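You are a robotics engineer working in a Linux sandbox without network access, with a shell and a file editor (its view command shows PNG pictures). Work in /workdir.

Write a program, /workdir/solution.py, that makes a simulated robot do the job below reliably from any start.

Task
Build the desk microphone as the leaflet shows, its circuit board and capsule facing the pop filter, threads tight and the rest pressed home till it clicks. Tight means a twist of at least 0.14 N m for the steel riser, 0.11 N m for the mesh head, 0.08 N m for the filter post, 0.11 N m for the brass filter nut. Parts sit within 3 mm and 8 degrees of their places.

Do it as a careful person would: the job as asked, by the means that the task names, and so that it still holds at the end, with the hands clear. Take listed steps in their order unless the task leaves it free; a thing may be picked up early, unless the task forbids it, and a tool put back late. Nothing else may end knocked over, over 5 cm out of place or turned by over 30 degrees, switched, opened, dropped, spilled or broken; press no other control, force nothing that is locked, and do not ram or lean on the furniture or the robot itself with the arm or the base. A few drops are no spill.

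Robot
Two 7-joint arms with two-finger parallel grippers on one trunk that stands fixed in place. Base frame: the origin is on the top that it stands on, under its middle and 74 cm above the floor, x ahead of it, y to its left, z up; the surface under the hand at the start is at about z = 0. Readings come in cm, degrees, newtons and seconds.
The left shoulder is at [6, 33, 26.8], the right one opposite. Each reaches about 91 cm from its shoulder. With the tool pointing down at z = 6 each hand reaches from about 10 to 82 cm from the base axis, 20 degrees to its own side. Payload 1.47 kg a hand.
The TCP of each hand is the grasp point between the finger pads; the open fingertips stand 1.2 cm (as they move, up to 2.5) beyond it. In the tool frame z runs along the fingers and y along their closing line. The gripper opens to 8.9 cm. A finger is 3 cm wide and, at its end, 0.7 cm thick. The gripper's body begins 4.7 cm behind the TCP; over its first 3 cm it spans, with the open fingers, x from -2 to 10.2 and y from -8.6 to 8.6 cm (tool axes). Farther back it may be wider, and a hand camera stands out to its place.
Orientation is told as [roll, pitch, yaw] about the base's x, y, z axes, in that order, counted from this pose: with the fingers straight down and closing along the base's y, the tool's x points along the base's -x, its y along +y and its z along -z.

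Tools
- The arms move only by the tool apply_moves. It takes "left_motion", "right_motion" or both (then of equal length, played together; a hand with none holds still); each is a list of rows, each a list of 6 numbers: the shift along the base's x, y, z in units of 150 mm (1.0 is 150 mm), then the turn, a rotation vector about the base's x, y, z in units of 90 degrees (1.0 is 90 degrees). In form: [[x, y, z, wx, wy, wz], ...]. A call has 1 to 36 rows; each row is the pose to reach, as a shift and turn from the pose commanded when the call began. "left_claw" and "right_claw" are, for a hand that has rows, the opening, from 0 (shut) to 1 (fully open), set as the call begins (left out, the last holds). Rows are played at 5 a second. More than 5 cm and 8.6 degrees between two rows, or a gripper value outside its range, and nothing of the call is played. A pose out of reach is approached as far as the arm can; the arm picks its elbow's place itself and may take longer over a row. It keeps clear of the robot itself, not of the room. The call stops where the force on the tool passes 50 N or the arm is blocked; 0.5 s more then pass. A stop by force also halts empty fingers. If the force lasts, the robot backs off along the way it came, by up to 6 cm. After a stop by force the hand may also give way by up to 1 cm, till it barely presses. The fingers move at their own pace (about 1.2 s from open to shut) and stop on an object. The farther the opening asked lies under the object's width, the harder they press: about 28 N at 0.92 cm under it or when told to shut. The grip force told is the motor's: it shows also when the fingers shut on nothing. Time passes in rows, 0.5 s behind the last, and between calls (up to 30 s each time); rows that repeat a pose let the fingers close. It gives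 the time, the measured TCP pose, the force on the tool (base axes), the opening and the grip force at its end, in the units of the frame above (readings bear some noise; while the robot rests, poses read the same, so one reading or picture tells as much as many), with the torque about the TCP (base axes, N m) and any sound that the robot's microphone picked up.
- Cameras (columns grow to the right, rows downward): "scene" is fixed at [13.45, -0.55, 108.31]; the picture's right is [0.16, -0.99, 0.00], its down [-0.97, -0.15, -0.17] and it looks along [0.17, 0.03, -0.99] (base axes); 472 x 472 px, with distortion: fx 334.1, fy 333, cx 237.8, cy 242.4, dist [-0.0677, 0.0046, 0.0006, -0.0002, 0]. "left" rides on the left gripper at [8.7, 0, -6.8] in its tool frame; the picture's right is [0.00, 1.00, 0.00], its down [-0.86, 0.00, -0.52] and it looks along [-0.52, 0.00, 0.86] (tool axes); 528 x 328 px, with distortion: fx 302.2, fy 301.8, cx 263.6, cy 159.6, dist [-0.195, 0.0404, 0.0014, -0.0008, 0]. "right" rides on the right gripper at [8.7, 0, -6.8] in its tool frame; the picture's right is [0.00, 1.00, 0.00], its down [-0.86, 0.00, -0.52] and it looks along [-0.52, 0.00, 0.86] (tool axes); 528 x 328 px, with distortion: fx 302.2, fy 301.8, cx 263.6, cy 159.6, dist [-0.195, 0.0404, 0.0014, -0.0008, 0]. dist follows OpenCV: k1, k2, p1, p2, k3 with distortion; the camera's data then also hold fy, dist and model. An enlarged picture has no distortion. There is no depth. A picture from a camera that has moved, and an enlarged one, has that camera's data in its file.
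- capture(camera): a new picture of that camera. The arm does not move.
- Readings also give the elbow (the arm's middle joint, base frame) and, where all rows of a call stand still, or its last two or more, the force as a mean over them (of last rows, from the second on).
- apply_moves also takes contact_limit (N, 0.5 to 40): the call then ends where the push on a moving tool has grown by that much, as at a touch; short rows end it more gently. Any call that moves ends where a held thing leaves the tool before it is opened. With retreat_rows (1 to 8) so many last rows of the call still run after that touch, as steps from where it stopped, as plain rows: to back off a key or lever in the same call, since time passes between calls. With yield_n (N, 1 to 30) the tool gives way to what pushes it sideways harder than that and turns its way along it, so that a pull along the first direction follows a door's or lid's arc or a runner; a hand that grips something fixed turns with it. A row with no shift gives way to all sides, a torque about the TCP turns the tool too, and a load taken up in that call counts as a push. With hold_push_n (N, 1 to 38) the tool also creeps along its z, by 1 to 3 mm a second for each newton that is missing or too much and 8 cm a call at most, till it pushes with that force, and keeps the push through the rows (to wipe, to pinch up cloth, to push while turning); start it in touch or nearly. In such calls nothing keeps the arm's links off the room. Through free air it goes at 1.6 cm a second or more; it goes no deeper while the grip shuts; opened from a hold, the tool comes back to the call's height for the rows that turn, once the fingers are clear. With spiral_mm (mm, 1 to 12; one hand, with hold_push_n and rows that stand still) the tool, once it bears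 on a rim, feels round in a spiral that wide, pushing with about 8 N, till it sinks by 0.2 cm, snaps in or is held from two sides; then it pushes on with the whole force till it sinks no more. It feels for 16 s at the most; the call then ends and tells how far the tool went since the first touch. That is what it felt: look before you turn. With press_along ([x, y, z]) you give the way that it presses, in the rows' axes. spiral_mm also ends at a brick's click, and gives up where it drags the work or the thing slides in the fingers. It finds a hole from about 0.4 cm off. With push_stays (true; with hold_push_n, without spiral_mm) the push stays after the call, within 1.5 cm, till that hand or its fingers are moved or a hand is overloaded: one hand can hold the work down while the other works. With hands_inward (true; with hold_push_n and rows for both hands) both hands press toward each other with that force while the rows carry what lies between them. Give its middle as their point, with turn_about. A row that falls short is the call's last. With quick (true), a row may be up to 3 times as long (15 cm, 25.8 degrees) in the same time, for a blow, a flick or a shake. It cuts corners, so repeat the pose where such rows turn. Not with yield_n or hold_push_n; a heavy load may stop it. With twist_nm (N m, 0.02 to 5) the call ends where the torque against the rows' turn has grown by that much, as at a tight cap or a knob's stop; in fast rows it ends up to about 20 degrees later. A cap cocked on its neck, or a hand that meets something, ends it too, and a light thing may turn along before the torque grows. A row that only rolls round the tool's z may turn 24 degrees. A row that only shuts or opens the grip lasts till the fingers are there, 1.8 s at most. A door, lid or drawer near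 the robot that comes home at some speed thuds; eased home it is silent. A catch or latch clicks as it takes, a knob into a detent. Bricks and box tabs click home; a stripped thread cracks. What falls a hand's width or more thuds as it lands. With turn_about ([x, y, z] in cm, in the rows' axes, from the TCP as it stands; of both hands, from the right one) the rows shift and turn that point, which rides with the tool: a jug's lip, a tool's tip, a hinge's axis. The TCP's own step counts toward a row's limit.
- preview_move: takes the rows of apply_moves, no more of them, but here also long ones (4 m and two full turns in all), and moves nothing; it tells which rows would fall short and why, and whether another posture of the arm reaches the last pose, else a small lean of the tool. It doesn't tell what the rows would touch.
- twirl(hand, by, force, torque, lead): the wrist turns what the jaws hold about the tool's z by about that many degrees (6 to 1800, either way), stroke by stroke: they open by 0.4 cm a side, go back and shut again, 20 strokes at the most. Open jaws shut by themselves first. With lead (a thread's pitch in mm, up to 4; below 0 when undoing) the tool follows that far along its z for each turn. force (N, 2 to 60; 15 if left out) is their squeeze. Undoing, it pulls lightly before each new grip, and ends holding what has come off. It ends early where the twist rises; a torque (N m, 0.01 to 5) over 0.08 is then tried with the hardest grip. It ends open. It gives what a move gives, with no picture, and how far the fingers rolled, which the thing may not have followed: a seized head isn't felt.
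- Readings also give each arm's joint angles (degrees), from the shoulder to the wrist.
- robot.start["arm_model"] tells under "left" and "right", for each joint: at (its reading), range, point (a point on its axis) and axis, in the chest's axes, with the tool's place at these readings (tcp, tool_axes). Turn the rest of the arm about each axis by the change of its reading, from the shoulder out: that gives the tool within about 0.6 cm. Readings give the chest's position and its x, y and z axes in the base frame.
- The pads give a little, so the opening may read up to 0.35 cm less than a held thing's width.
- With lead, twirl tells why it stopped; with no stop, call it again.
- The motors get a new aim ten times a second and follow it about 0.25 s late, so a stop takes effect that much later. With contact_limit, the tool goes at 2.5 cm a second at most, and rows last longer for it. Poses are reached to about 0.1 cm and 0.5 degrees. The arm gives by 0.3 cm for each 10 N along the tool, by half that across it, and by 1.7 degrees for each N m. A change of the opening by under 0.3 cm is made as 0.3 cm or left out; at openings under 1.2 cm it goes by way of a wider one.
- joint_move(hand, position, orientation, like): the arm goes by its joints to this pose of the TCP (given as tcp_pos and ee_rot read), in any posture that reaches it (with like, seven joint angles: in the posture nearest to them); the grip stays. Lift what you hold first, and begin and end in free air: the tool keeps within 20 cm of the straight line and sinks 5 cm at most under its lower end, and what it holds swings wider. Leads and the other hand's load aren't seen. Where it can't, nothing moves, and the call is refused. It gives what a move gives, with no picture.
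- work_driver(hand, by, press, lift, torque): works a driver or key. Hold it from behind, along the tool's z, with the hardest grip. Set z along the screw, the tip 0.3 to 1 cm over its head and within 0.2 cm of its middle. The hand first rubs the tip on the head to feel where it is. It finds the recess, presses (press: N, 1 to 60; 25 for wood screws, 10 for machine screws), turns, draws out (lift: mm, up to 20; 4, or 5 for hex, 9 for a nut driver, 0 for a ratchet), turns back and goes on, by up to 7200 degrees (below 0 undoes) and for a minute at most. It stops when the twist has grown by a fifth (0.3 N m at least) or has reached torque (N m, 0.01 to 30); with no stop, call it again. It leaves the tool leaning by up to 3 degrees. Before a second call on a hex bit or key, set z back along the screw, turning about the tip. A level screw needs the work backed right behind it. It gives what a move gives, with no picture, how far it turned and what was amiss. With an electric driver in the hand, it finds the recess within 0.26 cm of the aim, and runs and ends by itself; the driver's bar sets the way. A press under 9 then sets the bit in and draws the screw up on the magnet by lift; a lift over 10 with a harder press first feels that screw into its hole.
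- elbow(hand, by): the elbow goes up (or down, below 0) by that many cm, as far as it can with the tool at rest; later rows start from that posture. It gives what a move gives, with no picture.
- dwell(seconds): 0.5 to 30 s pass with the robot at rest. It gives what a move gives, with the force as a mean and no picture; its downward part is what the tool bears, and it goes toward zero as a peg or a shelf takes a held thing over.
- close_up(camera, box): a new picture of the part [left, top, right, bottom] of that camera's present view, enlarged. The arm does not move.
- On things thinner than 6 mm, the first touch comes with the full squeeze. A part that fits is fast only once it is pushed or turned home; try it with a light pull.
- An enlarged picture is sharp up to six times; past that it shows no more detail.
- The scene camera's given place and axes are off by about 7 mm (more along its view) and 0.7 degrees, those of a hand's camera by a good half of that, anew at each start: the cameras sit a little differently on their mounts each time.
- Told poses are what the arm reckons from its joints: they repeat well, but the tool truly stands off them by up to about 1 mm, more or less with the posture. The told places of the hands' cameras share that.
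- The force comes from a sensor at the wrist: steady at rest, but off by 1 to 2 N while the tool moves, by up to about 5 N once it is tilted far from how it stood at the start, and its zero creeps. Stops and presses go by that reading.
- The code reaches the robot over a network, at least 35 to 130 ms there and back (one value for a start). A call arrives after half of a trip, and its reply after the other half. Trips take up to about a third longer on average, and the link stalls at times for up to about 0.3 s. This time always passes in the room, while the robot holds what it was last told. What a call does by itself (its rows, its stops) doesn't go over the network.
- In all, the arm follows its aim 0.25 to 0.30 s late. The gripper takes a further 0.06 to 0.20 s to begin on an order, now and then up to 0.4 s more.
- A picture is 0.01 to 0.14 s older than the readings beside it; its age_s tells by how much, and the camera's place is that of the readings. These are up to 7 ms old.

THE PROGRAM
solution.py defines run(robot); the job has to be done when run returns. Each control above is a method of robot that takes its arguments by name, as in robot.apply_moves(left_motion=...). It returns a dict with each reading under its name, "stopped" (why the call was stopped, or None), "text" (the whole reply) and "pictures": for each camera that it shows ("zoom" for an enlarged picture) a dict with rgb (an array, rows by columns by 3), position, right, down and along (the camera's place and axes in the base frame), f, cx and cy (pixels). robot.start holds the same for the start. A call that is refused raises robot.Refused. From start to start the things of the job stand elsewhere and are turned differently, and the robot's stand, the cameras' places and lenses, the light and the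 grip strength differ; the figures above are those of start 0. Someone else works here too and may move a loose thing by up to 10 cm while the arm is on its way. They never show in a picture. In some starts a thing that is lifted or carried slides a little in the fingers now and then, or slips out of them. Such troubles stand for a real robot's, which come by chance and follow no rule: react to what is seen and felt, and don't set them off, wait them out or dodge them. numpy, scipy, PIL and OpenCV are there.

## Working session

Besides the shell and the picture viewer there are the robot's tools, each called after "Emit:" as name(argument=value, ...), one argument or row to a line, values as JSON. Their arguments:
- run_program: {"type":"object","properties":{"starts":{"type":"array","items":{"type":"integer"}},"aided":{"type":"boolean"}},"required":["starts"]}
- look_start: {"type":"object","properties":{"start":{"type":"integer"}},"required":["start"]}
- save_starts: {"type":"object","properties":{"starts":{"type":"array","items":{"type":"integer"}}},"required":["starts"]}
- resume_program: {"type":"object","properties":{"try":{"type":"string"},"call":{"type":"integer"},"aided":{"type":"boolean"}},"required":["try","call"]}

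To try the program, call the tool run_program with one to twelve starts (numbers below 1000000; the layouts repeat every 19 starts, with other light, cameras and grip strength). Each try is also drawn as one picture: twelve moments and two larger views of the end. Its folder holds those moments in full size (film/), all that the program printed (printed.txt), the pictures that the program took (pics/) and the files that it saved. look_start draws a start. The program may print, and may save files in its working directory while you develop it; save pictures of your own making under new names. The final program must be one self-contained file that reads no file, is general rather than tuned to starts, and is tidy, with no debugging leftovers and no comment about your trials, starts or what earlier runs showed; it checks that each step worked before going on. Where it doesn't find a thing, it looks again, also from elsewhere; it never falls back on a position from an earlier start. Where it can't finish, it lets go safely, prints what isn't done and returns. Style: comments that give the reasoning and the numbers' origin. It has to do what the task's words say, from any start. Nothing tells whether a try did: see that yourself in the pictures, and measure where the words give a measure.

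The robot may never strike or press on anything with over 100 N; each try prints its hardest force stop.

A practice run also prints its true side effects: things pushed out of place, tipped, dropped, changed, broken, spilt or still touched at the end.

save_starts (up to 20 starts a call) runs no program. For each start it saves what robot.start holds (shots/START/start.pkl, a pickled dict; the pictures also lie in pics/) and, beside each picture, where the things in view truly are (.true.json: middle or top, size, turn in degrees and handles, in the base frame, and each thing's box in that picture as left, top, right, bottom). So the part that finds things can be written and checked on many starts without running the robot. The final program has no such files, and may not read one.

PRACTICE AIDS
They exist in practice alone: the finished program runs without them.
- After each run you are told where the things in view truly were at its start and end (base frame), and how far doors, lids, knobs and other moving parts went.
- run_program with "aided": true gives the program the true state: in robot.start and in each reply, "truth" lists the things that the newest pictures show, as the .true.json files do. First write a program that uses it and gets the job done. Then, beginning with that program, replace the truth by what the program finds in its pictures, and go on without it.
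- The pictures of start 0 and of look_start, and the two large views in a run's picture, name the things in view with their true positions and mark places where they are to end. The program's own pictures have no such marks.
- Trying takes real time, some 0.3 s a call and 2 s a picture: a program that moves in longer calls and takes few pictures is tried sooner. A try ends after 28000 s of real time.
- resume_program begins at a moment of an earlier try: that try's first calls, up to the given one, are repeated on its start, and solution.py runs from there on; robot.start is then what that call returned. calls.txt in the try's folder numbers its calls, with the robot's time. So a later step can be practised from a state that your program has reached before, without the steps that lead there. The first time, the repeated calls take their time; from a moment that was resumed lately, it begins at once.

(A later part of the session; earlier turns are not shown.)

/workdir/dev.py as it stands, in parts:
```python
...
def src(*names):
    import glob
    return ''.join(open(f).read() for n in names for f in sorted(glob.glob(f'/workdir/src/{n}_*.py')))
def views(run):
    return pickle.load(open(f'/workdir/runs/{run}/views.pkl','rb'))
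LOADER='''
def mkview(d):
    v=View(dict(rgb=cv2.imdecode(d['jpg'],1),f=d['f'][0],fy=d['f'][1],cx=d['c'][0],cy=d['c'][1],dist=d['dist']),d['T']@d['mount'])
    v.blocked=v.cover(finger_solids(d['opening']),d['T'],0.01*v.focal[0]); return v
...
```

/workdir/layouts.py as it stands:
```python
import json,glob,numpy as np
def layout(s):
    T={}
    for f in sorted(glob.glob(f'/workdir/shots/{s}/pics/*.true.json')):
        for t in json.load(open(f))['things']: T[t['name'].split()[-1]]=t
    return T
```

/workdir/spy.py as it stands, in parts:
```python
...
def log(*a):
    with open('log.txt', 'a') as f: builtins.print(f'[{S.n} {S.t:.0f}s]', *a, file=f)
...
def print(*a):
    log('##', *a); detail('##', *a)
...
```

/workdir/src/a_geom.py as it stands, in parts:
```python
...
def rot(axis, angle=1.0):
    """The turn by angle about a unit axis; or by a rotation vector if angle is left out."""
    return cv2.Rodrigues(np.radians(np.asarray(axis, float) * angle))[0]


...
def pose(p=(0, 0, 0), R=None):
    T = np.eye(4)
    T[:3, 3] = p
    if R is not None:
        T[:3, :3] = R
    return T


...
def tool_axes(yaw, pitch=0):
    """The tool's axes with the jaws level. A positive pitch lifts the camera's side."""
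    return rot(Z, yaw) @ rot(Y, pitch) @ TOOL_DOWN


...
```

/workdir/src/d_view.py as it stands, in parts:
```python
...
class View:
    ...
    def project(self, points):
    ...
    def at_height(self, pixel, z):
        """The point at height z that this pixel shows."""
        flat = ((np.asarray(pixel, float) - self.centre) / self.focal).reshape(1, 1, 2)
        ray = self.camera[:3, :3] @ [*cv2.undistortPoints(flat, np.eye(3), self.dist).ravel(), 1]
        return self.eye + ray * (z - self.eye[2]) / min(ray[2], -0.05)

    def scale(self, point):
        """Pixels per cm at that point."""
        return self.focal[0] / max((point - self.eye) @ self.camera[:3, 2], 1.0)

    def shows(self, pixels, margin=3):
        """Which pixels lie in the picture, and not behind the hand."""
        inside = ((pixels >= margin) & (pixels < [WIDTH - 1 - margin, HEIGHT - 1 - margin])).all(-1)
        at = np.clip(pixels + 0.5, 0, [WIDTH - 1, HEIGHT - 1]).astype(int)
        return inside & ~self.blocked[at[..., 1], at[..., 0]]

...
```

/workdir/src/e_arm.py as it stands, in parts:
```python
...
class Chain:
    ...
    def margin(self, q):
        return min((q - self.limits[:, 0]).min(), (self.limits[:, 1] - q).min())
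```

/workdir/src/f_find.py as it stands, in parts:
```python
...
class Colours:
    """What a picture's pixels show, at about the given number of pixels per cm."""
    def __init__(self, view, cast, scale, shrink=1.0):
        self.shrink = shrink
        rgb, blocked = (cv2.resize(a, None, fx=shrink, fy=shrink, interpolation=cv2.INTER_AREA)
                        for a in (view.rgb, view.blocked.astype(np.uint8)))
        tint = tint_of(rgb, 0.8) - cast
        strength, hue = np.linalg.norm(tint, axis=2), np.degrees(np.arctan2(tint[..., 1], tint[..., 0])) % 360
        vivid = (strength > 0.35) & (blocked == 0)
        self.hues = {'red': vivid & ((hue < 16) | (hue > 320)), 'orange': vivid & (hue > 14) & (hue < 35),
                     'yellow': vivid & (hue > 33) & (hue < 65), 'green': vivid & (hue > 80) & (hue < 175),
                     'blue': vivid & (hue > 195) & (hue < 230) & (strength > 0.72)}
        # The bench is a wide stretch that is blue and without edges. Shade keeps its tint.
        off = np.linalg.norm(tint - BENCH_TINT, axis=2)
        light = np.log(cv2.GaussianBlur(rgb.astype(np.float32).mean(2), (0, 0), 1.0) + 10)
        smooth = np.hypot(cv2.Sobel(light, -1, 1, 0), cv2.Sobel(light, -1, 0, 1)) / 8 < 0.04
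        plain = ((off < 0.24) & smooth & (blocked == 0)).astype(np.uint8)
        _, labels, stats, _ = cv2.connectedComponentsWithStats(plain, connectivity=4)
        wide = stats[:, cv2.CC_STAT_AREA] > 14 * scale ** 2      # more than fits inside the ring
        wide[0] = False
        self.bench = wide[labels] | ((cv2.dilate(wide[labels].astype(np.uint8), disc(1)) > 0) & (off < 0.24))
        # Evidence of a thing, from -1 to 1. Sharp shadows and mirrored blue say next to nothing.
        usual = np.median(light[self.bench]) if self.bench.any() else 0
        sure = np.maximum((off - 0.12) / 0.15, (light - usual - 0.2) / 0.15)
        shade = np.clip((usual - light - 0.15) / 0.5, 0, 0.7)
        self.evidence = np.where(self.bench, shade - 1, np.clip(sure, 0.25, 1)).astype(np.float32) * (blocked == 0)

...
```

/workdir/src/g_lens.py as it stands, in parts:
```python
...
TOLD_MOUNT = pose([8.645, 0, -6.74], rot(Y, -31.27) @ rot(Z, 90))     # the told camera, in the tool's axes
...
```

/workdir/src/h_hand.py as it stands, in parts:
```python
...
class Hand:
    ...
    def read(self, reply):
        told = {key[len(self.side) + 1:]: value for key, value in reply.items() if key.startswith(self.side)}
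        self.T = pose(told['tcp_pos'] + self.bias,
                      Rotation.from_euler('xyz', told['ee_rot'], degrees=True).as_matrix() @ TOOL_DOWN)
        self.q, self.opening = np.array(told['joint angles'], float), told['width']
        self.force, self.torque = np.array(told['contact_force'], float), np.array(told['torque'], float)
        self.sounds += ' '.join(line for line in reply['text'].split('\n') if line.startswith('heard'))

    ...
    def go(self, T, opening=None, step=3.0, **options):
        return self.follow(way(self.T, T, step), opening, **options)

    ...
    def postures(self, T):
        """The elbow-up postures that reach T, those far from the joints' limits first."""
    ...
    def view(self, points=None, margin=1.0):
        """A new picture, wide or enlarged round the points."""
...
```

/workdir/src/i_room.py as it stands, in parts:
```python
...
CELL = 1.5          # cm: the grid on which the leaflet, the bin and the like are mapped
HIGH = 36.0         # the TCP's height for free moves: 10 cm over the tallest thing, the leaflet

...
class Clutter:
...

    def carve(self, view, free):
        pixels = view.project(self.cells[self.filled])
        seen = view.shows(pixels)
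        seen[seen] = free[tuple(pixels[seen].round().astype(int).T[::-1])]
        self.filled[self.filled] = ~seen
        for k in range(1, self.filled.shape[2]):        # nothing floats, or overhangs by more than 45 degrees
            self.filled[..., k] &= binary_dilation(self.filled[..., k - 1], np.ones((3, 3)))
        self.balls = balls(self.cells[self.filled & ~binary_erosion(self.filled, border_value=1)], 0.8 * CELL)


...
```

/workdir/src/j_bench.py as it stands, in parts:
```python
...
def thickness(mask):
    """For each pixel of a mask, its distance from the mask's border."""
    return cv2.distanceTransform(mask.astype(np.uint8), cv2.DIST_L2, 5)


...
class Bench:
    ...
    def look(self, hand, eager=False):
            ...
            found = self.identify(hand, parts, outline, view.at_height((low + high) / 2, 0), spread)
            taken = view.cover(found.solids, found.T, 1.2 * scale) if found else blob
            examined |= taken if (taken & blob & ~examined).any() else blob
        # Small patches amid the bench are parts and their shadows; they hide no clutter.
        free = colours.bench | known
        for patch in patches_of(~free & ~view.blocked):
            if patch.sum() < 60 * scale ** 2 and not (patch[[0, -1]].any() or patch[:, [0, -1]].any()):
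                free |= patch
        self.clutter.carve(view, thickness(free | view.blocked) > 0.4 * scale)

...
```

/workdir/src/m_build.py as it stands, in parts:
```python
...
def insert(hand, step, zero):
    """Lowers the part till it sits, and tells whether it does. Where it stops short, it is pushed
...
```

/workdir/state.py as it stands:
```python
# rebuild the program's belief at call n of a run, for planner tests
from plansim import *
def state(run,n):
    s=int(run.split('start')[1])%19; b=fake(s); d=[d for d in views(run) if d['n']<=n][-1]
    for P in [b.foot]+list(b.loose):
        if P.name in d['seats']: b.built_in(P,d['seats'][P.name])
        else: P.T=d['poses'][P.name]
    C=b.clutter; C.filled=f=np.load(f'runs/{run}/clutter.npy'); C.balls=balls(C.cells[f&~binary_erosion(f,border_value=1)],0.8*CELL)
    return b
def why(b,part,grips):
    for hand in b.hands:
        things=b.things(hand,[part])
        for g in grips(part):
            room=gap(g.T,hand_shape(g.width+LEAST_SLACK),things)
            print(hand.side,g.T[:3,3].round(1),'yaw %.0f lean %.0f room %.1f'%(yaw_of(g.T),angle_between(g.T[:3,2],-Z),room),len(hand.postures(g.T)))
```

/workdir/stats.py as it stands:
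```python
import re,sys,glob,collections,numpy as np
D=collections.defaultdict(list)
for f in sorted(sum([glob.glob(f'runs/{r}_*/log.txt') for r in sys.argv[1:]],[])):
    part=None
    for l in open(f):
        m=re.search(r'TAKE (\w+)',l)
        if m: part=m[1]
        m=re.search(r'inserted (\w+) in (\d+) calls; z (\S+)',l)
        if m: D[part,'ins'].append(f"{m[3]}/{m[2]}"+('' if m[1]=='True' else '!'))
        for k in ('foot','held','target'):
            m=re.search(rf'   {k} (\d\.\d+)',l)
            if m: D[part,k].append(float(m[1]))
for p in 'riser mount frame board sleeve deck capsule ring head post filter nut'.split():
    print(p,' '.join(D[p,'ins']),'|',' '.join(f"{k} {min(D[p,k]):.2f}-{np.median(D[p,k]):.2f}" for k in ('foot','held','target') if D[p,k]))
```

```bash
cd /workdir && cat > /tmp/t.py <<'E'
from dev import *
for s in (4,7,10,11):
    V=views(f'033_start{s}'); print(s)
    for d in V[-8:]:
        t=d['truth']; print('  ',d['n'],d['tag'][-28:],[(k,t[k]['yaw'],t[k]['centre'][2]) for k in ('foot','post','filter','nut') if k in t])
E
python3 -c "import sys; sys.path.insert(0,'.'); exec(open('/tmp/t.py').read())" | cut -c1-170; n=$(grep -n "TAKE filter" runs/033_start7/log.txt | head -1); echo $n; grep -B42 "## post" runs/033_start7/detail.txt | cut -c1-150 | grep -E "draw_up|run_down" | head -32;  ls runs/033_start7
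```

```text
4
   1642 build_in/aim/measure_held [('foot', 118.0, 1.4), ('post', 78.0, 8.8), ('filter', 119.0, 17.0), ('nut', -62.0, 19.2)]
   1643 build_in/aim/measure_target [('foot', 118.0, 1.4), ('post', 78.0, 8.8), ('filter', 119.0, 17.0), ('nut', -62.0, 19.2)]
   1856 er/filter_error/measure_foot [('foot', 118.0, 1.4), ('post', 79.0, 8.8), ('filter', 109.0, 17.7), ('nut', -104.0, 15.6)]
   1857 n/square_filter/filter_error [('foot', 118.0, 1.4), ('post', 79.0, 8.8), ('filter', 109.0, 17.7), ('nut', -104.0, 15.6)]
   1864 er/filter_error/measure_foot [('foot', 118.0, 1.4), ('post', 87.0, 8.8), ('filter', 117.0, 17.7), ('nut', -96.0, 15.6)]
   1865 n/square_filter/filter_error [('foot', 118.0, 1.4), ('post', 87.0, 8.8), ('filter', 117.0, 17.7), ('nut', -96.0, 15.6)]
   1888 in/filter_error/measure_foot [('foot', 118.0, 1.4), ('post', 78.0, 8.8), ('filter', 108.0, 17.7), ('nut', -107.0, 15.6)]
   1889 build_in/filter_error [('foot', 118.0, 1.4), ('post', 78.0, 8.8), ('filter', 108.0, 17.7), ('nut', -107.0, 15.6)]
7
   1536 build_in/aim/measure_held [('foot', -26.0, 1.4), ('post', -29.0, 8.8), ('filter', -27.0, 17.1), ('nut', -43.0, 19.2)]
   1537 build_in/aim/measure_target [('foot', -26.0, 1.4), ('post', -29.0, 8.8), ('filter', -27.0, 17.1), ('nut', -43.0, 19.2)]
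   1766 er/filter_error/measure_foot [('foot', -27.0, 1.4), ('post', -27.0, 8.8), ('filter', -36.0, 17.7), ('nut', -82.0, 15.6)]
   1767 n/square_filter/filter_error [('foot', -27.0, 1.4), ('post', -27.0, 8.8), ('filter', -36.0, 17.7), ('nut', -82.0, 15.6)]
   1774 er/filter_error/measure_foot [('foot', -27.0, 1.4), ('post', -19.0, 8.8), ('filter', -27.0, 17.7), ('nut', -74.0, 15.6)]
   1775 n/square_filter/filter_error [('foot', -27.0, 1.4), ('post', -19.0, 8.8), ('filter', -27.0, 17.7), ('nut', -74.0, 15.6)]
   1798 in/filter_error/measure_foot [('foot', -27.0, 1.4), ('post', -29.0, 8.8), ('filter', -38.0, 17.7), ('nut', -86.0, 15.6)]
   1799 build_in/filter_error [('foot', -27.0, 1.4), ('post', -29.0, 8.8), ('filter', -38.0, 17.7), ('nut', -86.0, 15.6)]
10
   1716 build_in/aim/measure_held [('foot', -108.0, 1.4), ('post', -87.0, 8.8), ('filter', -107.0, 17.0), ('nut', -1.0, 19.2)]
   1717 build_in/aim/measure_target [('foot', -108.0, 1.4), ('post', -87.0, 8.8), ('filter', -107.0, 17.0), ('nut', -1.0, 19.2)]
   1911 er/filter_error/measure_foot [('foot', -108.0, 1.4), ('post', -87.0, 8.8), ('filter', -121.0, 17.7), ('nut', -40.0, 15.6)]
   1912 n/square_filter/filter_error [('foot', -108.0, 1.4), ('post', -87.0, 8.8), ('filter', -121.0, 17.7), ('nut', -40.0, 15.6)]
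   1919 er/filter_error/measure_foot [('foot', -108.0, 1.4), ('post', -74.0, 8.8), ('filter', -108.0, 17.7), ('nut', -27.0, 15.6)]
   1920 n/square_filter/filter_error [('foot', -108.0, 1.4), ('post', -74.0, 8.8), ('filter', -108.0, 17.7), ('nut', -27.0, 15.6)]
   1943 in/filter_error/measure_foot [('foot', -108.0, 1.4), ('post', -87.0, 8.8), ('filter', -121.0, 17.7), ('nut', -41.0, 15.6)]
   1944 build_in/filter_error [('foot', -108.0, 1.4), ('post', -87.0, 8.8), ('filter', -121.0, 17.7), ('nut', -41.0, 15.6)]
11
   1688 build_in/aim/measure_held [('foot', 159.0, 1.4), ('post', 36.0, 8.8), ('filter', 159.0, 17.1), ('nut', 169.0, 19.2)]
   1689 build_in/aim/measure_target [('foot', 159.0, 1.4), ('post', 36.0, 8.8), ('filter', 159.0, 17.1), ('nut', 169.0, 19.2)]
   1981 er/filter_error/measure_foot [('foot', 159.0, 1.4), ('post', 36.0, 8.8), ('filter', 142.0, 17.7), ('nut', 113.0, 15.6)]
   1982 n/square_filter/filter_error [('foot', 159.0, 1.4), ('post', 36.0, 8.8), ('filter', 142.0, 17.7), ('nut', 113.0, 15.6)]
   1989 er/filter_error/measure_foot [('foot', 159.0, 1.4), ('post', 51.0, 8.8), ('filter', 158.0, 17.7), ('nut', 129.0, 15.6)]
   1990 n/square_filter/filter_error [('foot', 159.0, 1.4), ('post', 51.0, 8.8), ('filter', 158.0, 17.7), ('nut', 129.0, 15.6)]
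   2016 in/filter_error/measure_foot [('foot', 159.0, 1.4), ('post', 36.0, 8.8), ('filter', 142.0, 17.7), ('nut', 111.0, 15.6)]
   2017 build_in/filter_error [('foot', 159.0, 1.4), ('post', 36.0, 8.8), ('filter', 142.0, 17.7), ('nut', 111.0, 15.6)]
148:[1492 2251s] TAKE filter left next_grips at [29.9 -4.3 6.3] yaw 21 lean 0 w 0.56/2.36
[1452 2198s] run_down a r 20 {'hold_push_n': 3, 'twist_nm': 0.05} [35.93 17.76 14.01] [   0.     0.1 -147.8] F [-0.2  0.4 -0.7] tz -0.13 w 1.35 | [35.
[1456 2204s] draw_up a r 3 {} [35.93 17.74 13.99] [   0.    0. -154.] F [-0.3 -0.3 -0.5] tz 0.11 w 1.35 | [35.9, 17.7, 8.8] -29.0 0 
[1457 2205s] draw_up a r 3 {} [35.93 17.73 13.99] [   0.     0.  -161.9] F [-0.3 -0.6 -0.6] tz 0.11 w 1.4 | [35.9, 17.7, 8.8] -29.0 0 
[1458 2206s] draw_up a r 3 {} [35.94 17.72 13.98] [   0.    0. -170.] F [-0.5 -0.4 -0.8] tz 0.05 w 1.4 | [35.9, 17.7, 8.8] -29.0 0 
[1459 2208s] draw_up a r 3 {} [35.93 17.73 13.98] [   0.    0. -178.] F [ 1.  -2.4 -0.3] tz 0.1 w 1.35 | [35.9, 17.7, 8.8] -29.0 0 
[1460 2209s] draw_up a r 3 {} [35.89 17.72 13.98] [  0.1  -0.1 173.9] F [-1.1 -1.1 -0.6] tz 0.09 w 1.4 | [35.9, 17.7, 8.8] -29.0 0 
[1461 2210s] draw_up a r 3 {} [35.95 17.7  13.98] [  0.   -0.1 165.8] F [ 0.3 -0.8 -0.7] tz 0.07 w 1.4 | [35.9, 17.7, 8.8] -29.0 0 
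[1462 2212s] draw_up a r 3 {} [35.87 17.72 13.99] [  0.1   0.  158. ] F [ 0.6 -1.2 -0.6] tz 0.15 w 1.4 | [35.9, 17.7, 8.8] -29.0 0 
[1466 2217s] run_down a r 20 {'hold_push_n': 3, 'twist_nm': 0.05} [35.94 17.76 14.04] [   0.     0.2 -147.9] F [-0.3  0.4 -0.6] tz -0.12 w 1.35 | [35.
[1470 2222s] draw_up a r 3 {} [35.94 17.76 14.02] [   0.     0.1 -154.2] F [-0.2 -0.3 -0.6] tz 0.11 w 1.35 | [35.9, 17.7, 8.8] -29.0 0 
[1471 2224s] draw_up a r 3 {} [35.97 17.76 14.02] [   0.     0.2 -162.4] F [ 2.6  0.2 -0.7] tz 0.12 w 1.4 | [35.9, 17.7, 8.8] -29.0 0 
[1472 2225s] draw_up a r 3 {} [35.91 17.75 14.02] [   0.2    0.1 -170.2] F [ 0.4 -2.7  0. ] tz 0.01 w 1.4 | [35.9, 17.7, 8.8] -29.0 0 
[1473 2226s] draw_up a r 3 {} [35.93 17.74 14.02] [   0.1    0.  -178. ] F [ 0.7 -1.2 -0.6] tz 0.12 w 1.35 | [35.9, 17.7, 8.8] -29.0 0 
[1474 2227s] draw_up a r 3 {} [35.85 17.72 14.03] [  0.1   0.  173.9] F [ 0.  -0.6 -0.5] tz 0.05 w 1.4 | [35.9, 17.7, 8.8] -29.0 0 
[1475 2229s] draw_up a r 3 {} [35.94 17.7  14.03] [  0.   0. 166.] F [ 1.  -0.7 -0.6] tz 0.05 w 1.4 | [35.9, 17.7, 8.8] -29.0 0 
[1476 2230s] draw_up a r 3 {} [35.83 17.73 14.02] [  0.1   0.1 158. ] F [ 0.3 -0.5 -0.4] tz 0.11 w 1.4 | [35.9, 17.7, 8.8] -29.0 0 
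[1483 2239s] draw_up a r 3 {} [35.98 17.78 13.97] [   0.1   -0.1 -154.1] F [ 1.3 -2.3 -0.6] tz 0.14 w 1.35 | [35.9, 17.7, 8.8] -29.0 0 
[1484 2241s] draw_up a r 3 {} [36.08 17.81 13.99] [   0.2   -0.1 -162.4] F [ 1.6 -2.1 -0.7] tz 0.12 w 1.4 | [35.9, 17.7, 8.8] -29.0 0 
[1485 2242s] draw_up a r 3 {} [36.04 17.77 13.99] [   0.2    0.1 -170.5] F [ 2.3 -2.  -0.5] tz 0.07 w 1.4 | [35.9, 17.7, 8.8] -29.0 0 
[1486 2243s] draw_up a r 3 {} [36.06 17.76 13.99] [   0.1    0.1 -178.2] F [ 2.1 -3.9 -0.5] tz 0.14 w 1.4 | [35.9, 17.7, 8.8] -29.0 0 
[1487 2244s] draw_up a r 3 {} [36.11 17.71 14.  ] [  0.1   0.  173.8] F [ 2.  -3.4 -0.8] tz 0.1 w 1.4 | [35.9, 17.7, 8.8] -29.0 0 
[1488 2246s] draw_up a r 3 {} [36.13 17.68 14.  ] [  0.2   0.2 165.9] F [ 1.2 -3.7 -0.4] tz 0.09 w 1.4 | [35.9, 17.7, 8.8] -29.0 0 
[1489 2247s] draw_up a r 3 {} [36.02 17.69 13.98] [  0.3   0.1 157.8] F [ 1.7 -5.  -0.1] tz 0.15 w 1.4 | [35.9, 17.7, 8.8] -29.0 0 
[1490 2248s] draw_up a r 3 {} [35.96 17.7  13.98] [  0.3   0.2 150. ] F [ 0.5 -3.7 -0.6] tz 0.11 w 1.4 | [35.9, 17.7, 8.8] -29.0 0 
calls.txt
clutter.npy
detail.txt
film
film.png
log.txt
pics
printed.txt
solution.py
views.pkl
```

```bash
cd /workdir
cat > /tmp/t.py <<'E'
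from dev import *
from layouts import layout
exec(src(*'abcdefghij')); exec(LOADER)
for s in range(12):
    t=layout(s)['leaflet']; out=[]
    g=np.mgrid[-20.5:20.6:1,0.03:0.98:0.04].reshape(2,-1).T
    P=np.c_[g[:,0],-9.65+13.3*g[:,1],26.5*g[:,1]]@rot(Z,t['yaw']).T+[*t['centre'][:2],0]
    for d in [d for d in views(f'033_start{s}') if d['tag']=='survey/look' and d['dist'].any()][:6]:
        v=mkview(d); sc=v.scale(v.at_height(v.centre,0)); c=Colours(v,d['cast'],sc)
        light=np.log(cv2.GaussianBlur(v.rgb.astype(np.float32).mean(2),(0,0),1.0)+10); usual=np.median(light[c.bench])
        px=v.project(P); ok=v.shows(px)
        if ok.sum()>50:
            at=tuple(px[ok].round().astype(int).T[::-1])
            pale=(light>usual+0.0)&~c.bench&~c.hues['yellow']&~c.hues['orange']
            out.append('%.2f/%.2f d%.1f'%(*np.percentile(light[at]-usual,[30,70]),thickness(~(pale|v.blocked))[at].max()/sc))
    print(s,out)
E
OMP_NUM_THREADS=1 timeout 500 python3 -c "import sys; sys.path.insert(0,'.'); exec(open('/tmp/t.py').read())"
```

```text
0 ['0.16/0.33 d1.3', '0.15/0.32 d1.7', '0.20/0.42 d1.5']
1 ['0.16/0.36 d1.5', '0.16/0.35 d1.8', '0.12/0.42 d1.3']
2 ['0.16/0.35 d1.4', '0.21/0.38 d1.6', '-0.12/0.30 d2.2', '0.23/0.43 d0.9', '-0.74/0.24 d1.8', '-0.14/0.35 d1.3']
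3 ['0.12/0.32 d1.7', '0.15/0.33 d1.7', '-0.39/0.16 d2.6', '0.14/0.39 d0.7']
4 ['0.22/0.37 d1.2', '0.16/0.36 d1.8', '-0.64/0.30 d3.0', '0.21/0.41 d0.9', '-0.23/0.28 d1.5']
5 ['0.15/0.36 d1.2', '0.18/0.37 d1.6', '0.29/0.48 d0.9', '-0.40/0.34 d1.4']
6 ['0.15/0.35 d1.5', '0.19/0.35 d1.5', '-0.06/0.28 d2.0', '0.23/0.42 d0.4', '0.16/0.38 d1.0']
7 ['0.10/0.33 d1.7', '0.12/0.33 d1.7', '0.18/0.42 d1.1']
8 ['0.15/0.36 d1.4', '0.13/0.30 d1.9', '0.17/0.45 d1.3']
9 ['0.21/0.40 d1.2', '0.24/0.43 d1.5', '-0.15/0.23 d1.1', '0.29/0.47 d1.1', '0.12/0.40 d1.8']
10 ['0.14/0.38 d1.8', '0.14/0.35 d1.7', '-0.34/0.26 d2.6', '0.18/0.45 d0.9']
11 ['0.15/0.34 d1.5', '0.19/0.38 d1.6', '0.23/0.42 d1.3', '-0.09/0.36 d1.7']
```

```bash
cd /workdir && python3 - <<'E'
import re
def sub(f,a,b):
    s=open(f).read(); assert s.count(a)==1,(f,a,s.count(a)); open(f,'w').write(s.replace(a,b))
sub('src/f_find.py',"""        sure = np.maximum(""","""        self.pale = (light > usual - 0.1) & ~(self.bench | self.hues['yellow'] | self.hues['orange'])     # paper: 0.35 over
        sure = np.maximum(""")
sub('src/i_room.py','''    def carve(self, view, free):
        pixels = view.project(self.cells[self.filled])
        seen = view.shows(pixels)
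        seen[seen] = free[tuple(pixels[seen].round().astype(int).T[::-1])]
        self.filled[self.filled] = ~seen
        for k in range(1, self.filled.shape[2]):        # nothing floats, or overhangs by more than 45 degrees
            self.filled[..., k] &= binary_dilation(self.filled[..., k - 1], np.ones((3, 3)))
''','''    def carve(self, view, bare, low):
        """The masks tell which pixels show the bare bench, and which show nothing taller than LOW."""
        cells = self.cells[self.filled]
        pixels = view.project(cells)
        seen = view.shows(pixels)
        at = tuple(pixels[seen].round().astype(int).T[::-1])
        seen[seen] = bare[at] | (low[at] & (cells[seen, 2] > LOW))
        self.filled[self.filled] = ~seen
        # Nothing floats, or stands out from its base by more than two cells.
        self.filled &= binary_dilation(self.filled[..., 0], np.ones((5, 5)))[..., None]
        for k in range(1, self.filled.shape[2]):
            self.filled[..., k] &= binary_dilation(self.filled[..., k - 1], np.ones((3, 3)))
''')
sub('src/i_room.py',"HIGH = 36.0 ","LOW = 14.0          # only the pale leaflet is taller than this; the soldering station comes next, at 13.5\nHIGH = 36.0 ")
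sub('src/j_bench.py',"self.clutter.carve(view, thickness(free | view.blocked) > 0.4 * scale)","""self.clutter.carve(view, thickness(free | view.blocked) > 0.4 * scale,
                           thickness(~(colours.pale | view.blocked)) > 3.5 * scale)     # its drawings are narrower""")
E
cat > /tmp/t.py <<'E'
from plansim import *
b=fake(0)
for h in b.hands:
  for place,pitch in (((66,20,46),15),((68,22,46),15),((66,22,47),10),((70,24,46),20),((72,24,46),15),((63,20,56),31.2)):
    R=tool_axes(180,pitch); T=pose(np.multiply(place,[1,h.outward,1])-R@TOLD_MOUNT[:3,3],R); q=h.postures(T)
    print(h.side,place,pitch,T[:3,3].round(1),[(x.round(0),round(h.chain.margin(x))) for x in q])
print(b.hands[0].chain.limits.T)
E
OMP_NUM_THREADS=1 timeout 500 python3 -c "import sys; sys.path.insert(0,'.'); exec(open('/tmp/t.py').read())"; cat src/g_lens.py | head -60
```

```text
left (66, 20, 46) 15 [59.4 20.  37.3] [(array([14.,  2.,  1., 95., -4., 68., 16.]), 86)]
left (68, 22, 46) 15 [61.4 22.  37.3] [(array([12.,  5.,  1., 91., -4., 69., 13.]), 90)]
left (66, 22, 47) 10 [58.7 22.  38.9] [(array([12.,  5.,  1., 88., -2., 78., 13.]), 91)]
left (70, 24, 46) 20 [64.2 24.  36.7] [(array([ 9.,  6.,  1., 93., -4., 61., 11.]), 88)]
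left (72, 24, 46) 15 [65.4 24.  37.3] [(array([ 9., 13.,  0., 82., -3., 71., 10.]), 85)]
left (63, 20, 56) 31.2 [59.1 20.  45.8] [(array([ 14.,  -8.,   2., 100., -10.,  58.,  20.]), 81)]
right (66, 20, 46) 15 [ 59.4 -20.   37.3] [(array([14.,  2.,  1., 95., -4., 68., 16.]), 86)]
right (68, 22, 46) 15 [ 61.4 -22.   37.3] [(array([12.,  5.,  1., 91., -4., 69., 13.]), 90)]
right (66, 22, 47) 10 [ 58.7 -22.   38.9] [(array([12.,  5.,  1., 88., -2., 78., 13.]), 91)]
right (70, 24, 46) 20 [ 64.2 -24.   36.7] [(array([ 9.,  6.,  1., 93., -4., 61., 11.]), 88)]
right (72, 24, 46) 15 [ 65.4 -24.   37.3] [(array([ 9., 13.,  0., 82., -3., 71., 10.]), 85)]
right (63, 20, 56) 31.2 [ 59.1 -20.   45.8] [(array([ 14.,  -8.,   2., 100., -10.,  58.,  20.]), 81)]
[[-175. -116. -175.   -3. -175.  -95. -175.]
 [ 175.  118.  175.  181.  175.  178.  175.]]
# ======================================================================================
# The hand as its own camera sees it. The camera sits on its mount up to 1 cm and 0.7
# degrees off its told place, so the true place is worked out from the fingers' outlines.
# ======================================================================================
TOLD_MOUNT = pose([8.645, 0, -6.74], rot(Y, -31.27) @ rot(Z, 90))     # the told camera, in the tool's axes

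# Straight stretches of one finger's outline in the tool's axes, with the jaws wide open and shut.
FINGER_EDGES = {
    'open': [((1.70, 5.025, 0.05), (1.70, 5.025, 0.70)), ((0.92, 5.708, -2.05), (0.91, 5.708, -0.45)),
             ((1.62, 4.64, 0.907), (1.62, 4.94, 0.907)), ((-0.85, 4.44, 1.076), (1.15, 4.44, 1.089)),
             ((-1.464, 4.44, -1.3), (-1.476, 4.44, 0.5))],
    'shut': [((1.69, 0.585, 1.25), (1.69, 0.585, 1.90)), ((0.91, 1.268, -0.85), (0.90, 1.268, 0.75)),
             ((1.61, 0.2, 2.100), (1.61, 0.5, 2.100)), ((0.90, 0.8, 1.134), (0.90, 1.15, 1.134))],
}


def finger_edges(view, state):
    ends = np.array(FINGER_EDGES[state])
    ends = np.vstack([ends, ends * [1, -1, 1]])
    points = np.vstack([np.linspace(a, b, 14) for a, b in ends])
    ways = np.repeat(unit(ends[:, 1] - ends[:, 0]), 14, 0)
    return view, lambda T: (apply(T, points), ways @ T[:3, :3].T)


def finger_solids(opening):
    """The fingers and their knuckles, as far as they stand in the camera's view."""
    tip, half = tip_reach(opening), opening / 2
    return [box(x, sorted(side * (half + np.array(y))), (tip - z[0], tip - z[1])) for side in (-1, 1)
            for x, y, z in (((-1.6, 1.7), (0, 0.6), (4.0, 0)), ((-0.9, 0.95), (0, 1.3), (5.0, 1.2)),
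                            ((-1.6, 1.7), (0, 2.2), (7.0, 3.9)), ((-1.6, 1.7), (0, 4.0), (8.0, 5.5)))]


def rough_mount(picture):
    """The camera's place in the tool's axes, from a wide picture with the jaws open."""
    sight = finger_edges(View(picture, TOLD_MOUNT), 'open')
    T, _ = max((fit_edges([sight], settle(sight, pose(Z * depth), (X, Y), 1.2), freedom(shift=0.5, turn=0.7))
                for depth in (-0.9, -0.45, 0, 0.45, 0.9)), key=lambda fit: fit[1])
    return inv(T) @ TOLD_MOUNT


def exact_mount(pictures, mount):
    """The same from enlarged (picture, jaws' state) pairs, and how well they bear it out."""
    sights = [finger_edges(View(picture, mount), state) for picture, state in pictures]
    T, support = fit_edges(sights, pose(), freedom(shift=0.5, turn=2.0))
    return inv(T) @ mount, support
```

```bash
cd /workdir && for s in 0 1 2 3 4 5 6 7 8 9 10 11; do grep -B7 -E "slipped out|has shifted" runs/033_start$s/detail.txt | grep -E "take a.*claw': 0.0|carry|aim|put_down|##|insert" | cut -c1-230 | sed "s/^/$s /"; done; grep -h -E "slid|slip|somebody|someone|moved" runs/033_start*/printed.txt | head -3; grep -A22 "slipped out" runs/033_start8/log.txt | cut -c1-200
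```

```text
0 [671 996s] take a r 1 {'right_claw': 0.0} [ 53.21 -20.81   2.61] [  0.   -0.1 156.1] F [-0.1 -0.3 -0.3] tz 0.01 w 2.76 | [52.7, -20.6, 0.7] -27.0 99 
0 [673 998s] carry a r 19 {} [ 50.54 -20.02   6.68] [ -0.1   0.  154.3] F [-0.1 -0.4 -0.4] tz 0.02 w 0.0 | [59.8, -18.7, 0.8] 107.0 97 stopped in row 8 (right hand): the held thing left the tool; the comma
0 [674 1000s] carry d r 0 {'seconds': 1.5} [ 50.54 -20.03   6.68] [  0.   -0.1 154.3] F [ 0.1 -0.3 -0.5] tz 0.01 w 0.0 | [59.7, -18.7, 0.7] 79.0 99 
0 [674 1000s] ## Setback: the capsule slipped out of the fingers.
2 [76 127s] take a l 1 {'left_claw': 0.0} [37.96 44.98  3.97] [   0.1   -0.2 -110. ] F [0.4 0.1 0.3] tz 0.01 w 2.21 | [38.0, 45.0, 2.5] -85.0 0 
2 [78 134s] carry a l 36 {} [30.81  4.28 30.03] [  -0.1    0.5 -100.2] F [0.6 0.  0.6] tz 0.0 w 0.0 | [31.9, 9.3, 3.2] -59.0 0 stopped in row 28 (left hand): the held thing left the tool; the comma heard: thud
2 [79 136s] carry d l 0 {'seconds': 1.5} [30.81  4.28 30.03] [  -0.1    0.3 -100.2] F [ 0.1 -0.1  0.3] tz -0.01 w 0.0 | [31.9, 9.3, 2.5] -59.0 0 
2 [79 136s] ## Setback: the riser slipped out of the fingers.
4 [585 1036s] take a l 1 {'left_claw': 0.0} [42.66 10.47  3.33] [ 0.2 -0.3 89.7] F [ 0.6 -1.  -0.5] tz -0.01 w 3.23 | [42.6, 10.4, 1.4] -59.0 0 
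4 [587 1037s] carry a l 27 {} [42.64 10.43  7.35] [-0.1 -0.1 89.7] F [ 0.6 -0.8 -0.7] tz -0.01 w 0.0 | [43.5, 10.2, 1.4] -58.0 0 stopped in row 6 (left hand): the held thing left the tool; the comman
4 [588 1039s] carry d l 0 {'seconds': 1.5} [42.64 10.44  7.33] [ 0.  -0.1 89.7] F [ 0.6 -0.7 -0.6] tz 0.0 w 0.0 | [43.5, 10.2, 1.4] -58.0 0 
4 [588 1039s] ## Setback: the deck slipped out of the fingers.
8 [288 673s] take a r 1 {'right_claw': 0.0} [25.17 26.45  2.49] [   0.1   -0.1 -169.7] F [0.2 0.5 0.7] tz 0.0 w 4.14 | [25.1, 26.5, 0.3] 70.0 0 
8 [290 676s] carry a r 33 {} [23.37 22.64  6.55] [  -0.1    0.3 -117. ] F [0.  0.5 0.5] tz 0.0 w 0.0 | [22.5, 22.6, 0.3] 150.0 0 stopped in row 14 (right hand): the held thing left the tool; the comm
8 [291 678s] carry d r 0 {'seconds': 1.5} [23.38 22.64  6.56] [  -0.1    0.3 -117.1] F [0.3 0.4 0.5] tz 0.0 w 0.0 | [22.5, 22.6, 0.3] 150.0 0 
8 [291 678s] ## Setback: the ring slipped out of the fingers.
10 [580 825s] take a l 1 {'left_claw': 0.0} [40.94 29.61  4.58] [  0.3 -20.   81.8] F [-0.9  0.1  4.8] tz 0.04 w 3.6 | [41.0, 29.9, 3.3] -98.0 0 
10 [582 830s] carry a l 22 {} [37.79 23.81  6.72] [  0.5 -19.7  61.8] F [ 0.2 -0.1 -0.6] tz 0.03 w 3.2 | [38.0, 24.2, 5.2] -117.0 0 
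10 [583 832s] carry d l 0 {'seconds': 1.5} [37.8  23.8   6.73] [  0.4 -19.7  61.8] F [ 0.2 -0.2 -0.5] tz 0.04 w 3.2 | [38.0, 24.2, 5.2] -117.0 0 
10 [583 832s] ## Setback: the frame has shifted in the fingers.
[291 678s] ## Setback: the ring slipped out of the fingers.
[292 680s] ## Setback: the right arm didn't get to where it was sent.
[293 681s] ## Setback: the right arm didn't get to where it was sent.
[293 681s] ## Not done: the mount could not be built in.
[294 682s] CRASH Traceback (most recent call last):
  File "solution.py", line 2011, in run
    try: _run(Spy(robot))
         ~~~~^^^^^^^^^^^^
  File "solution.py", line 1894, in run
    bench.park(hand)
    ~~~~~~~~~~^^^^^^
  File "solution.py", line 1953, in g
    r = f(*a, **k)
  File "solution.py", line 1181, in park
    self.withdraw(hand)
    ~~~~~~~~~~~~~^^^^^^
  File "solution.py", line 1953, in g
    r = f(*a, **k)
  File "solution.py", line 1177, in withdraw
    hand.follow(found[0] if found else way(hand.T, shifted(hand.T, Z * (HIGH - hand.height))))
    ~~~~~~~~~~~^^^^^^^^^^^^^^^^^^^^^^^^^^^^^^^^^^^^^^^^^^^^^^^^^^^^^^^^^^^^^^^^^^^^^^^^^^^^^^^
  File "solution.py", line 885, in follow
    raise Setback(f"the {self.side} arm didn't get to where it was sent")
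```

```bash
cd /workdir && tail -6 runs/033_start8/detail.txt | cut -c1-330; grep -B3 -A1 REFUSED runs/033_start8/detail.txt runs/033_start3/detail.txt | cut -c1-260; grep -E "TAKE|##" runs/033_start8/log.txt | cut -c1-120 | tail -14; grep -h "arm can't" runs/033_*/log.txt | wc -l;  grep -h "preview" runs/033_*/detail.txt | grep -o "the arm would[a-z' ]*\|joint[a-z0-9' ]*\|out of[a-z' ]*" | sort | uniq -c
```

```text
[292 680s] withdraw a r 11 {} [23.36 22.62 30.85] [  -0.1    0.3 -117.1] F [0.3 0.7 0.5] tz -0.02 w 0.0 | [22.5, 22.6, 0.3] 150.0 0 
[292 680s] ## Setback: the right arm didn't get to where it was sent.
[293 681s] withdraw a r 3 {} [23.37 22.61 30.84] [  -0.1    0.3 -117.1] F [0.3 0.7 0.6] tz -0.02 w 0.0 | [22.5, 22.6, 0.3] 150.0 0 
[293 681s] ## Setback: the right arm didn't get to where it was sent.
[293 681s] ## Not done: the mount could not be built in.
[294 682s] withdraw a r 3 {} [23.37 22.61 30.83] [  -0.1    0.3 -117.1] F [0.3 0.7 0.5] tz -0.02 w 0.0 | [22.5, 22.6, 0.3] 150.0 0 
runs/033_start8/detail.txt-[135 249s] regrip a l 1 {'left_claw': 0.0} [35.85 13.12  5.37] [  0.1   0.3 131.1] F [-1.1 -1.   0.3] tz 0.0 w 2.18 | [36.1, 12.9, 4.1] 67.0 0 
runs/033_start8/detail.txt-[136 250s] run_down a l 20 {'hold_push_n': 3, 'twist_nm': 0.05} [35.95 13.18  5.38] [  0.1   0.2 114.1] F [ 0.  -0.4 -0.3] tz -0.05 w 2.18 | [36.1, 12.9, 4.1] 50.0 0 stopped in row 4 (left hand): the torque grew by the amount asked; 
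runs/033_start8/detail.txt-[137 251s] regrip a l 1 {'left_claw': 0.36} [35.95 13.18  5.38] [  0.1   0.2 114.1] F [ 0.1 -0.5 -0.4] tz 0.01 w 3.18 | [36.1, 12.9, 4.1] 50.0 0 
runs/033_start8/detail.txt:[138 251s] apply_moves REFUSED row 1 steps farther than a row can; nothing moved
runs/033_start8/detail.txt-[138 251s] ## Setback: a move of the left arm was refused (row 1 steps farther than a row can; nothing moved).
--
runs/033_start8/detail.txt-[270 578s] let_go a l 4 {} [52.92  2.85  6.5 ] [-0.2 -0.2 49.9] F [0.4 0.  0.1] tz 0.01 w 5.51 | [52.9, 2.9, 1.4] 83.0 0 
runs/033_start8/detail.txt-[271 594s] withdraw a l 11 {} [52.96  2.9  35.99] [-0.2  0.1 49.9] F [0.6 0.4 0.3] tz 0.01 w 5.51 | [25.1, 26.5, 0.3] 70.0 0 
runs/033_start8/detail.txt-[272 598s] park j l 0 {} [-13.53  60.93  40.85] [ -0.1  -0.1 -55. ] F [0.3 0.1 0.2] tz 0.01 w 5.51 | [25.1, 26.5, 0.3] 70.0 0 
runs/033_start8/detail.txt:[273 598s] joint_move REFUSED it found no way there; nothing moved
runs/033_start8/detail.txt-[273 598s] ## Setback: a move of the right arm was refused (it found no way there; nothing moved).
--
runs/033_start3/detail.txt-[115 213s] regrip a r 1 {'right_claw': 0.0} [34.55  1.2   5.41] [   0.2    0.1 -101.1] F [ 0.9  0.2 -0.2] tz 0.01 w 2.17 | [34.7, 1.6, 4.1] 63.0 0 
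runs/033_start3/detail.txt-[116 214s] run_down a r 20 {'hold_push_n': 3, 'twist_nm': 0.05} [34.38  1.25  5.4 ] [   0.2    0.1 -121.8] F [ 0.5  0.2 -0.2] tz -0.05 w 2.17 | [34.7, 1.6, 4.1] 42.0 0 stopped in row 5 (right hand): the torque grew by the amount aske
runs/033_start3/detail.txt-[117 215s] regrip a r 1 {'right_claw': 0.36} [34.38  1.25  5.4 ] [   0.2    0.1 -121.8] F [ 0.6  0.3 -0.4] tz 0.01 w 3.19 | [34.7, 1.6, 4.1] 42.0 0 
runs/033_start3/detail.txt:[118 215s] apply_moves REFUSED row 1 steps farther than a row can; nothing moved
runs/033_start3/detail.txt-[118 215s] ## Setback: a move of the right arm was refused (row 1 steps farther than a row can; nothing moved).
[251 531s] TAKE deck left shifting_grips at [50.   4.5  2.6] yaw -210 lean 0 w 4.00/5.80
[270 578s] TAKE ring right shifting_grips at [25.1 26.6  2.5] yaw -110 lean 0 w 4.18/5.98
[273 598s] ## Setback: a move of the right arm was refused (it found no way there; nothing moved).
[273 598s] TAKE ring right shifting_grips at [25.1 26.6  2.5] yaw -80 lean 0 w 4.18/5.98
[275 616s] ## Setback: the right arm can't take the ring that way.
[275 616s] TAKE ring right shifting_grips at [25.1 26.6  2.5] yaw -140 lean 0 w 4.18/5.98
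[277 630s] ## Setback: the right arm can't take the ring that way.
[277 630s] TAKE ring right shifting_grips at [25.1 26.6  2.5] yaw -50 lean 0 w 4.18/5.98
[279 646s] ## Setback: the right arm can't take the ring that way.
[279 646s] TAKE ring right shifting_grips at [25.1 26.6  2.5] yaw -170 lean 0 w 4.18/5.98
[291 678s] ## Setback: the ring slipped out of the fingers.
[292 680s] ## Setback: the right arm didn't get to where it was sent.
[293 681s] ## Setback: the right arm didn't get to where it was sent.
[293 681s] ## Not done: the mount could not be built in.
8
      6 the arm would meet the other arm
      3 the arm would meet the robot's body
```

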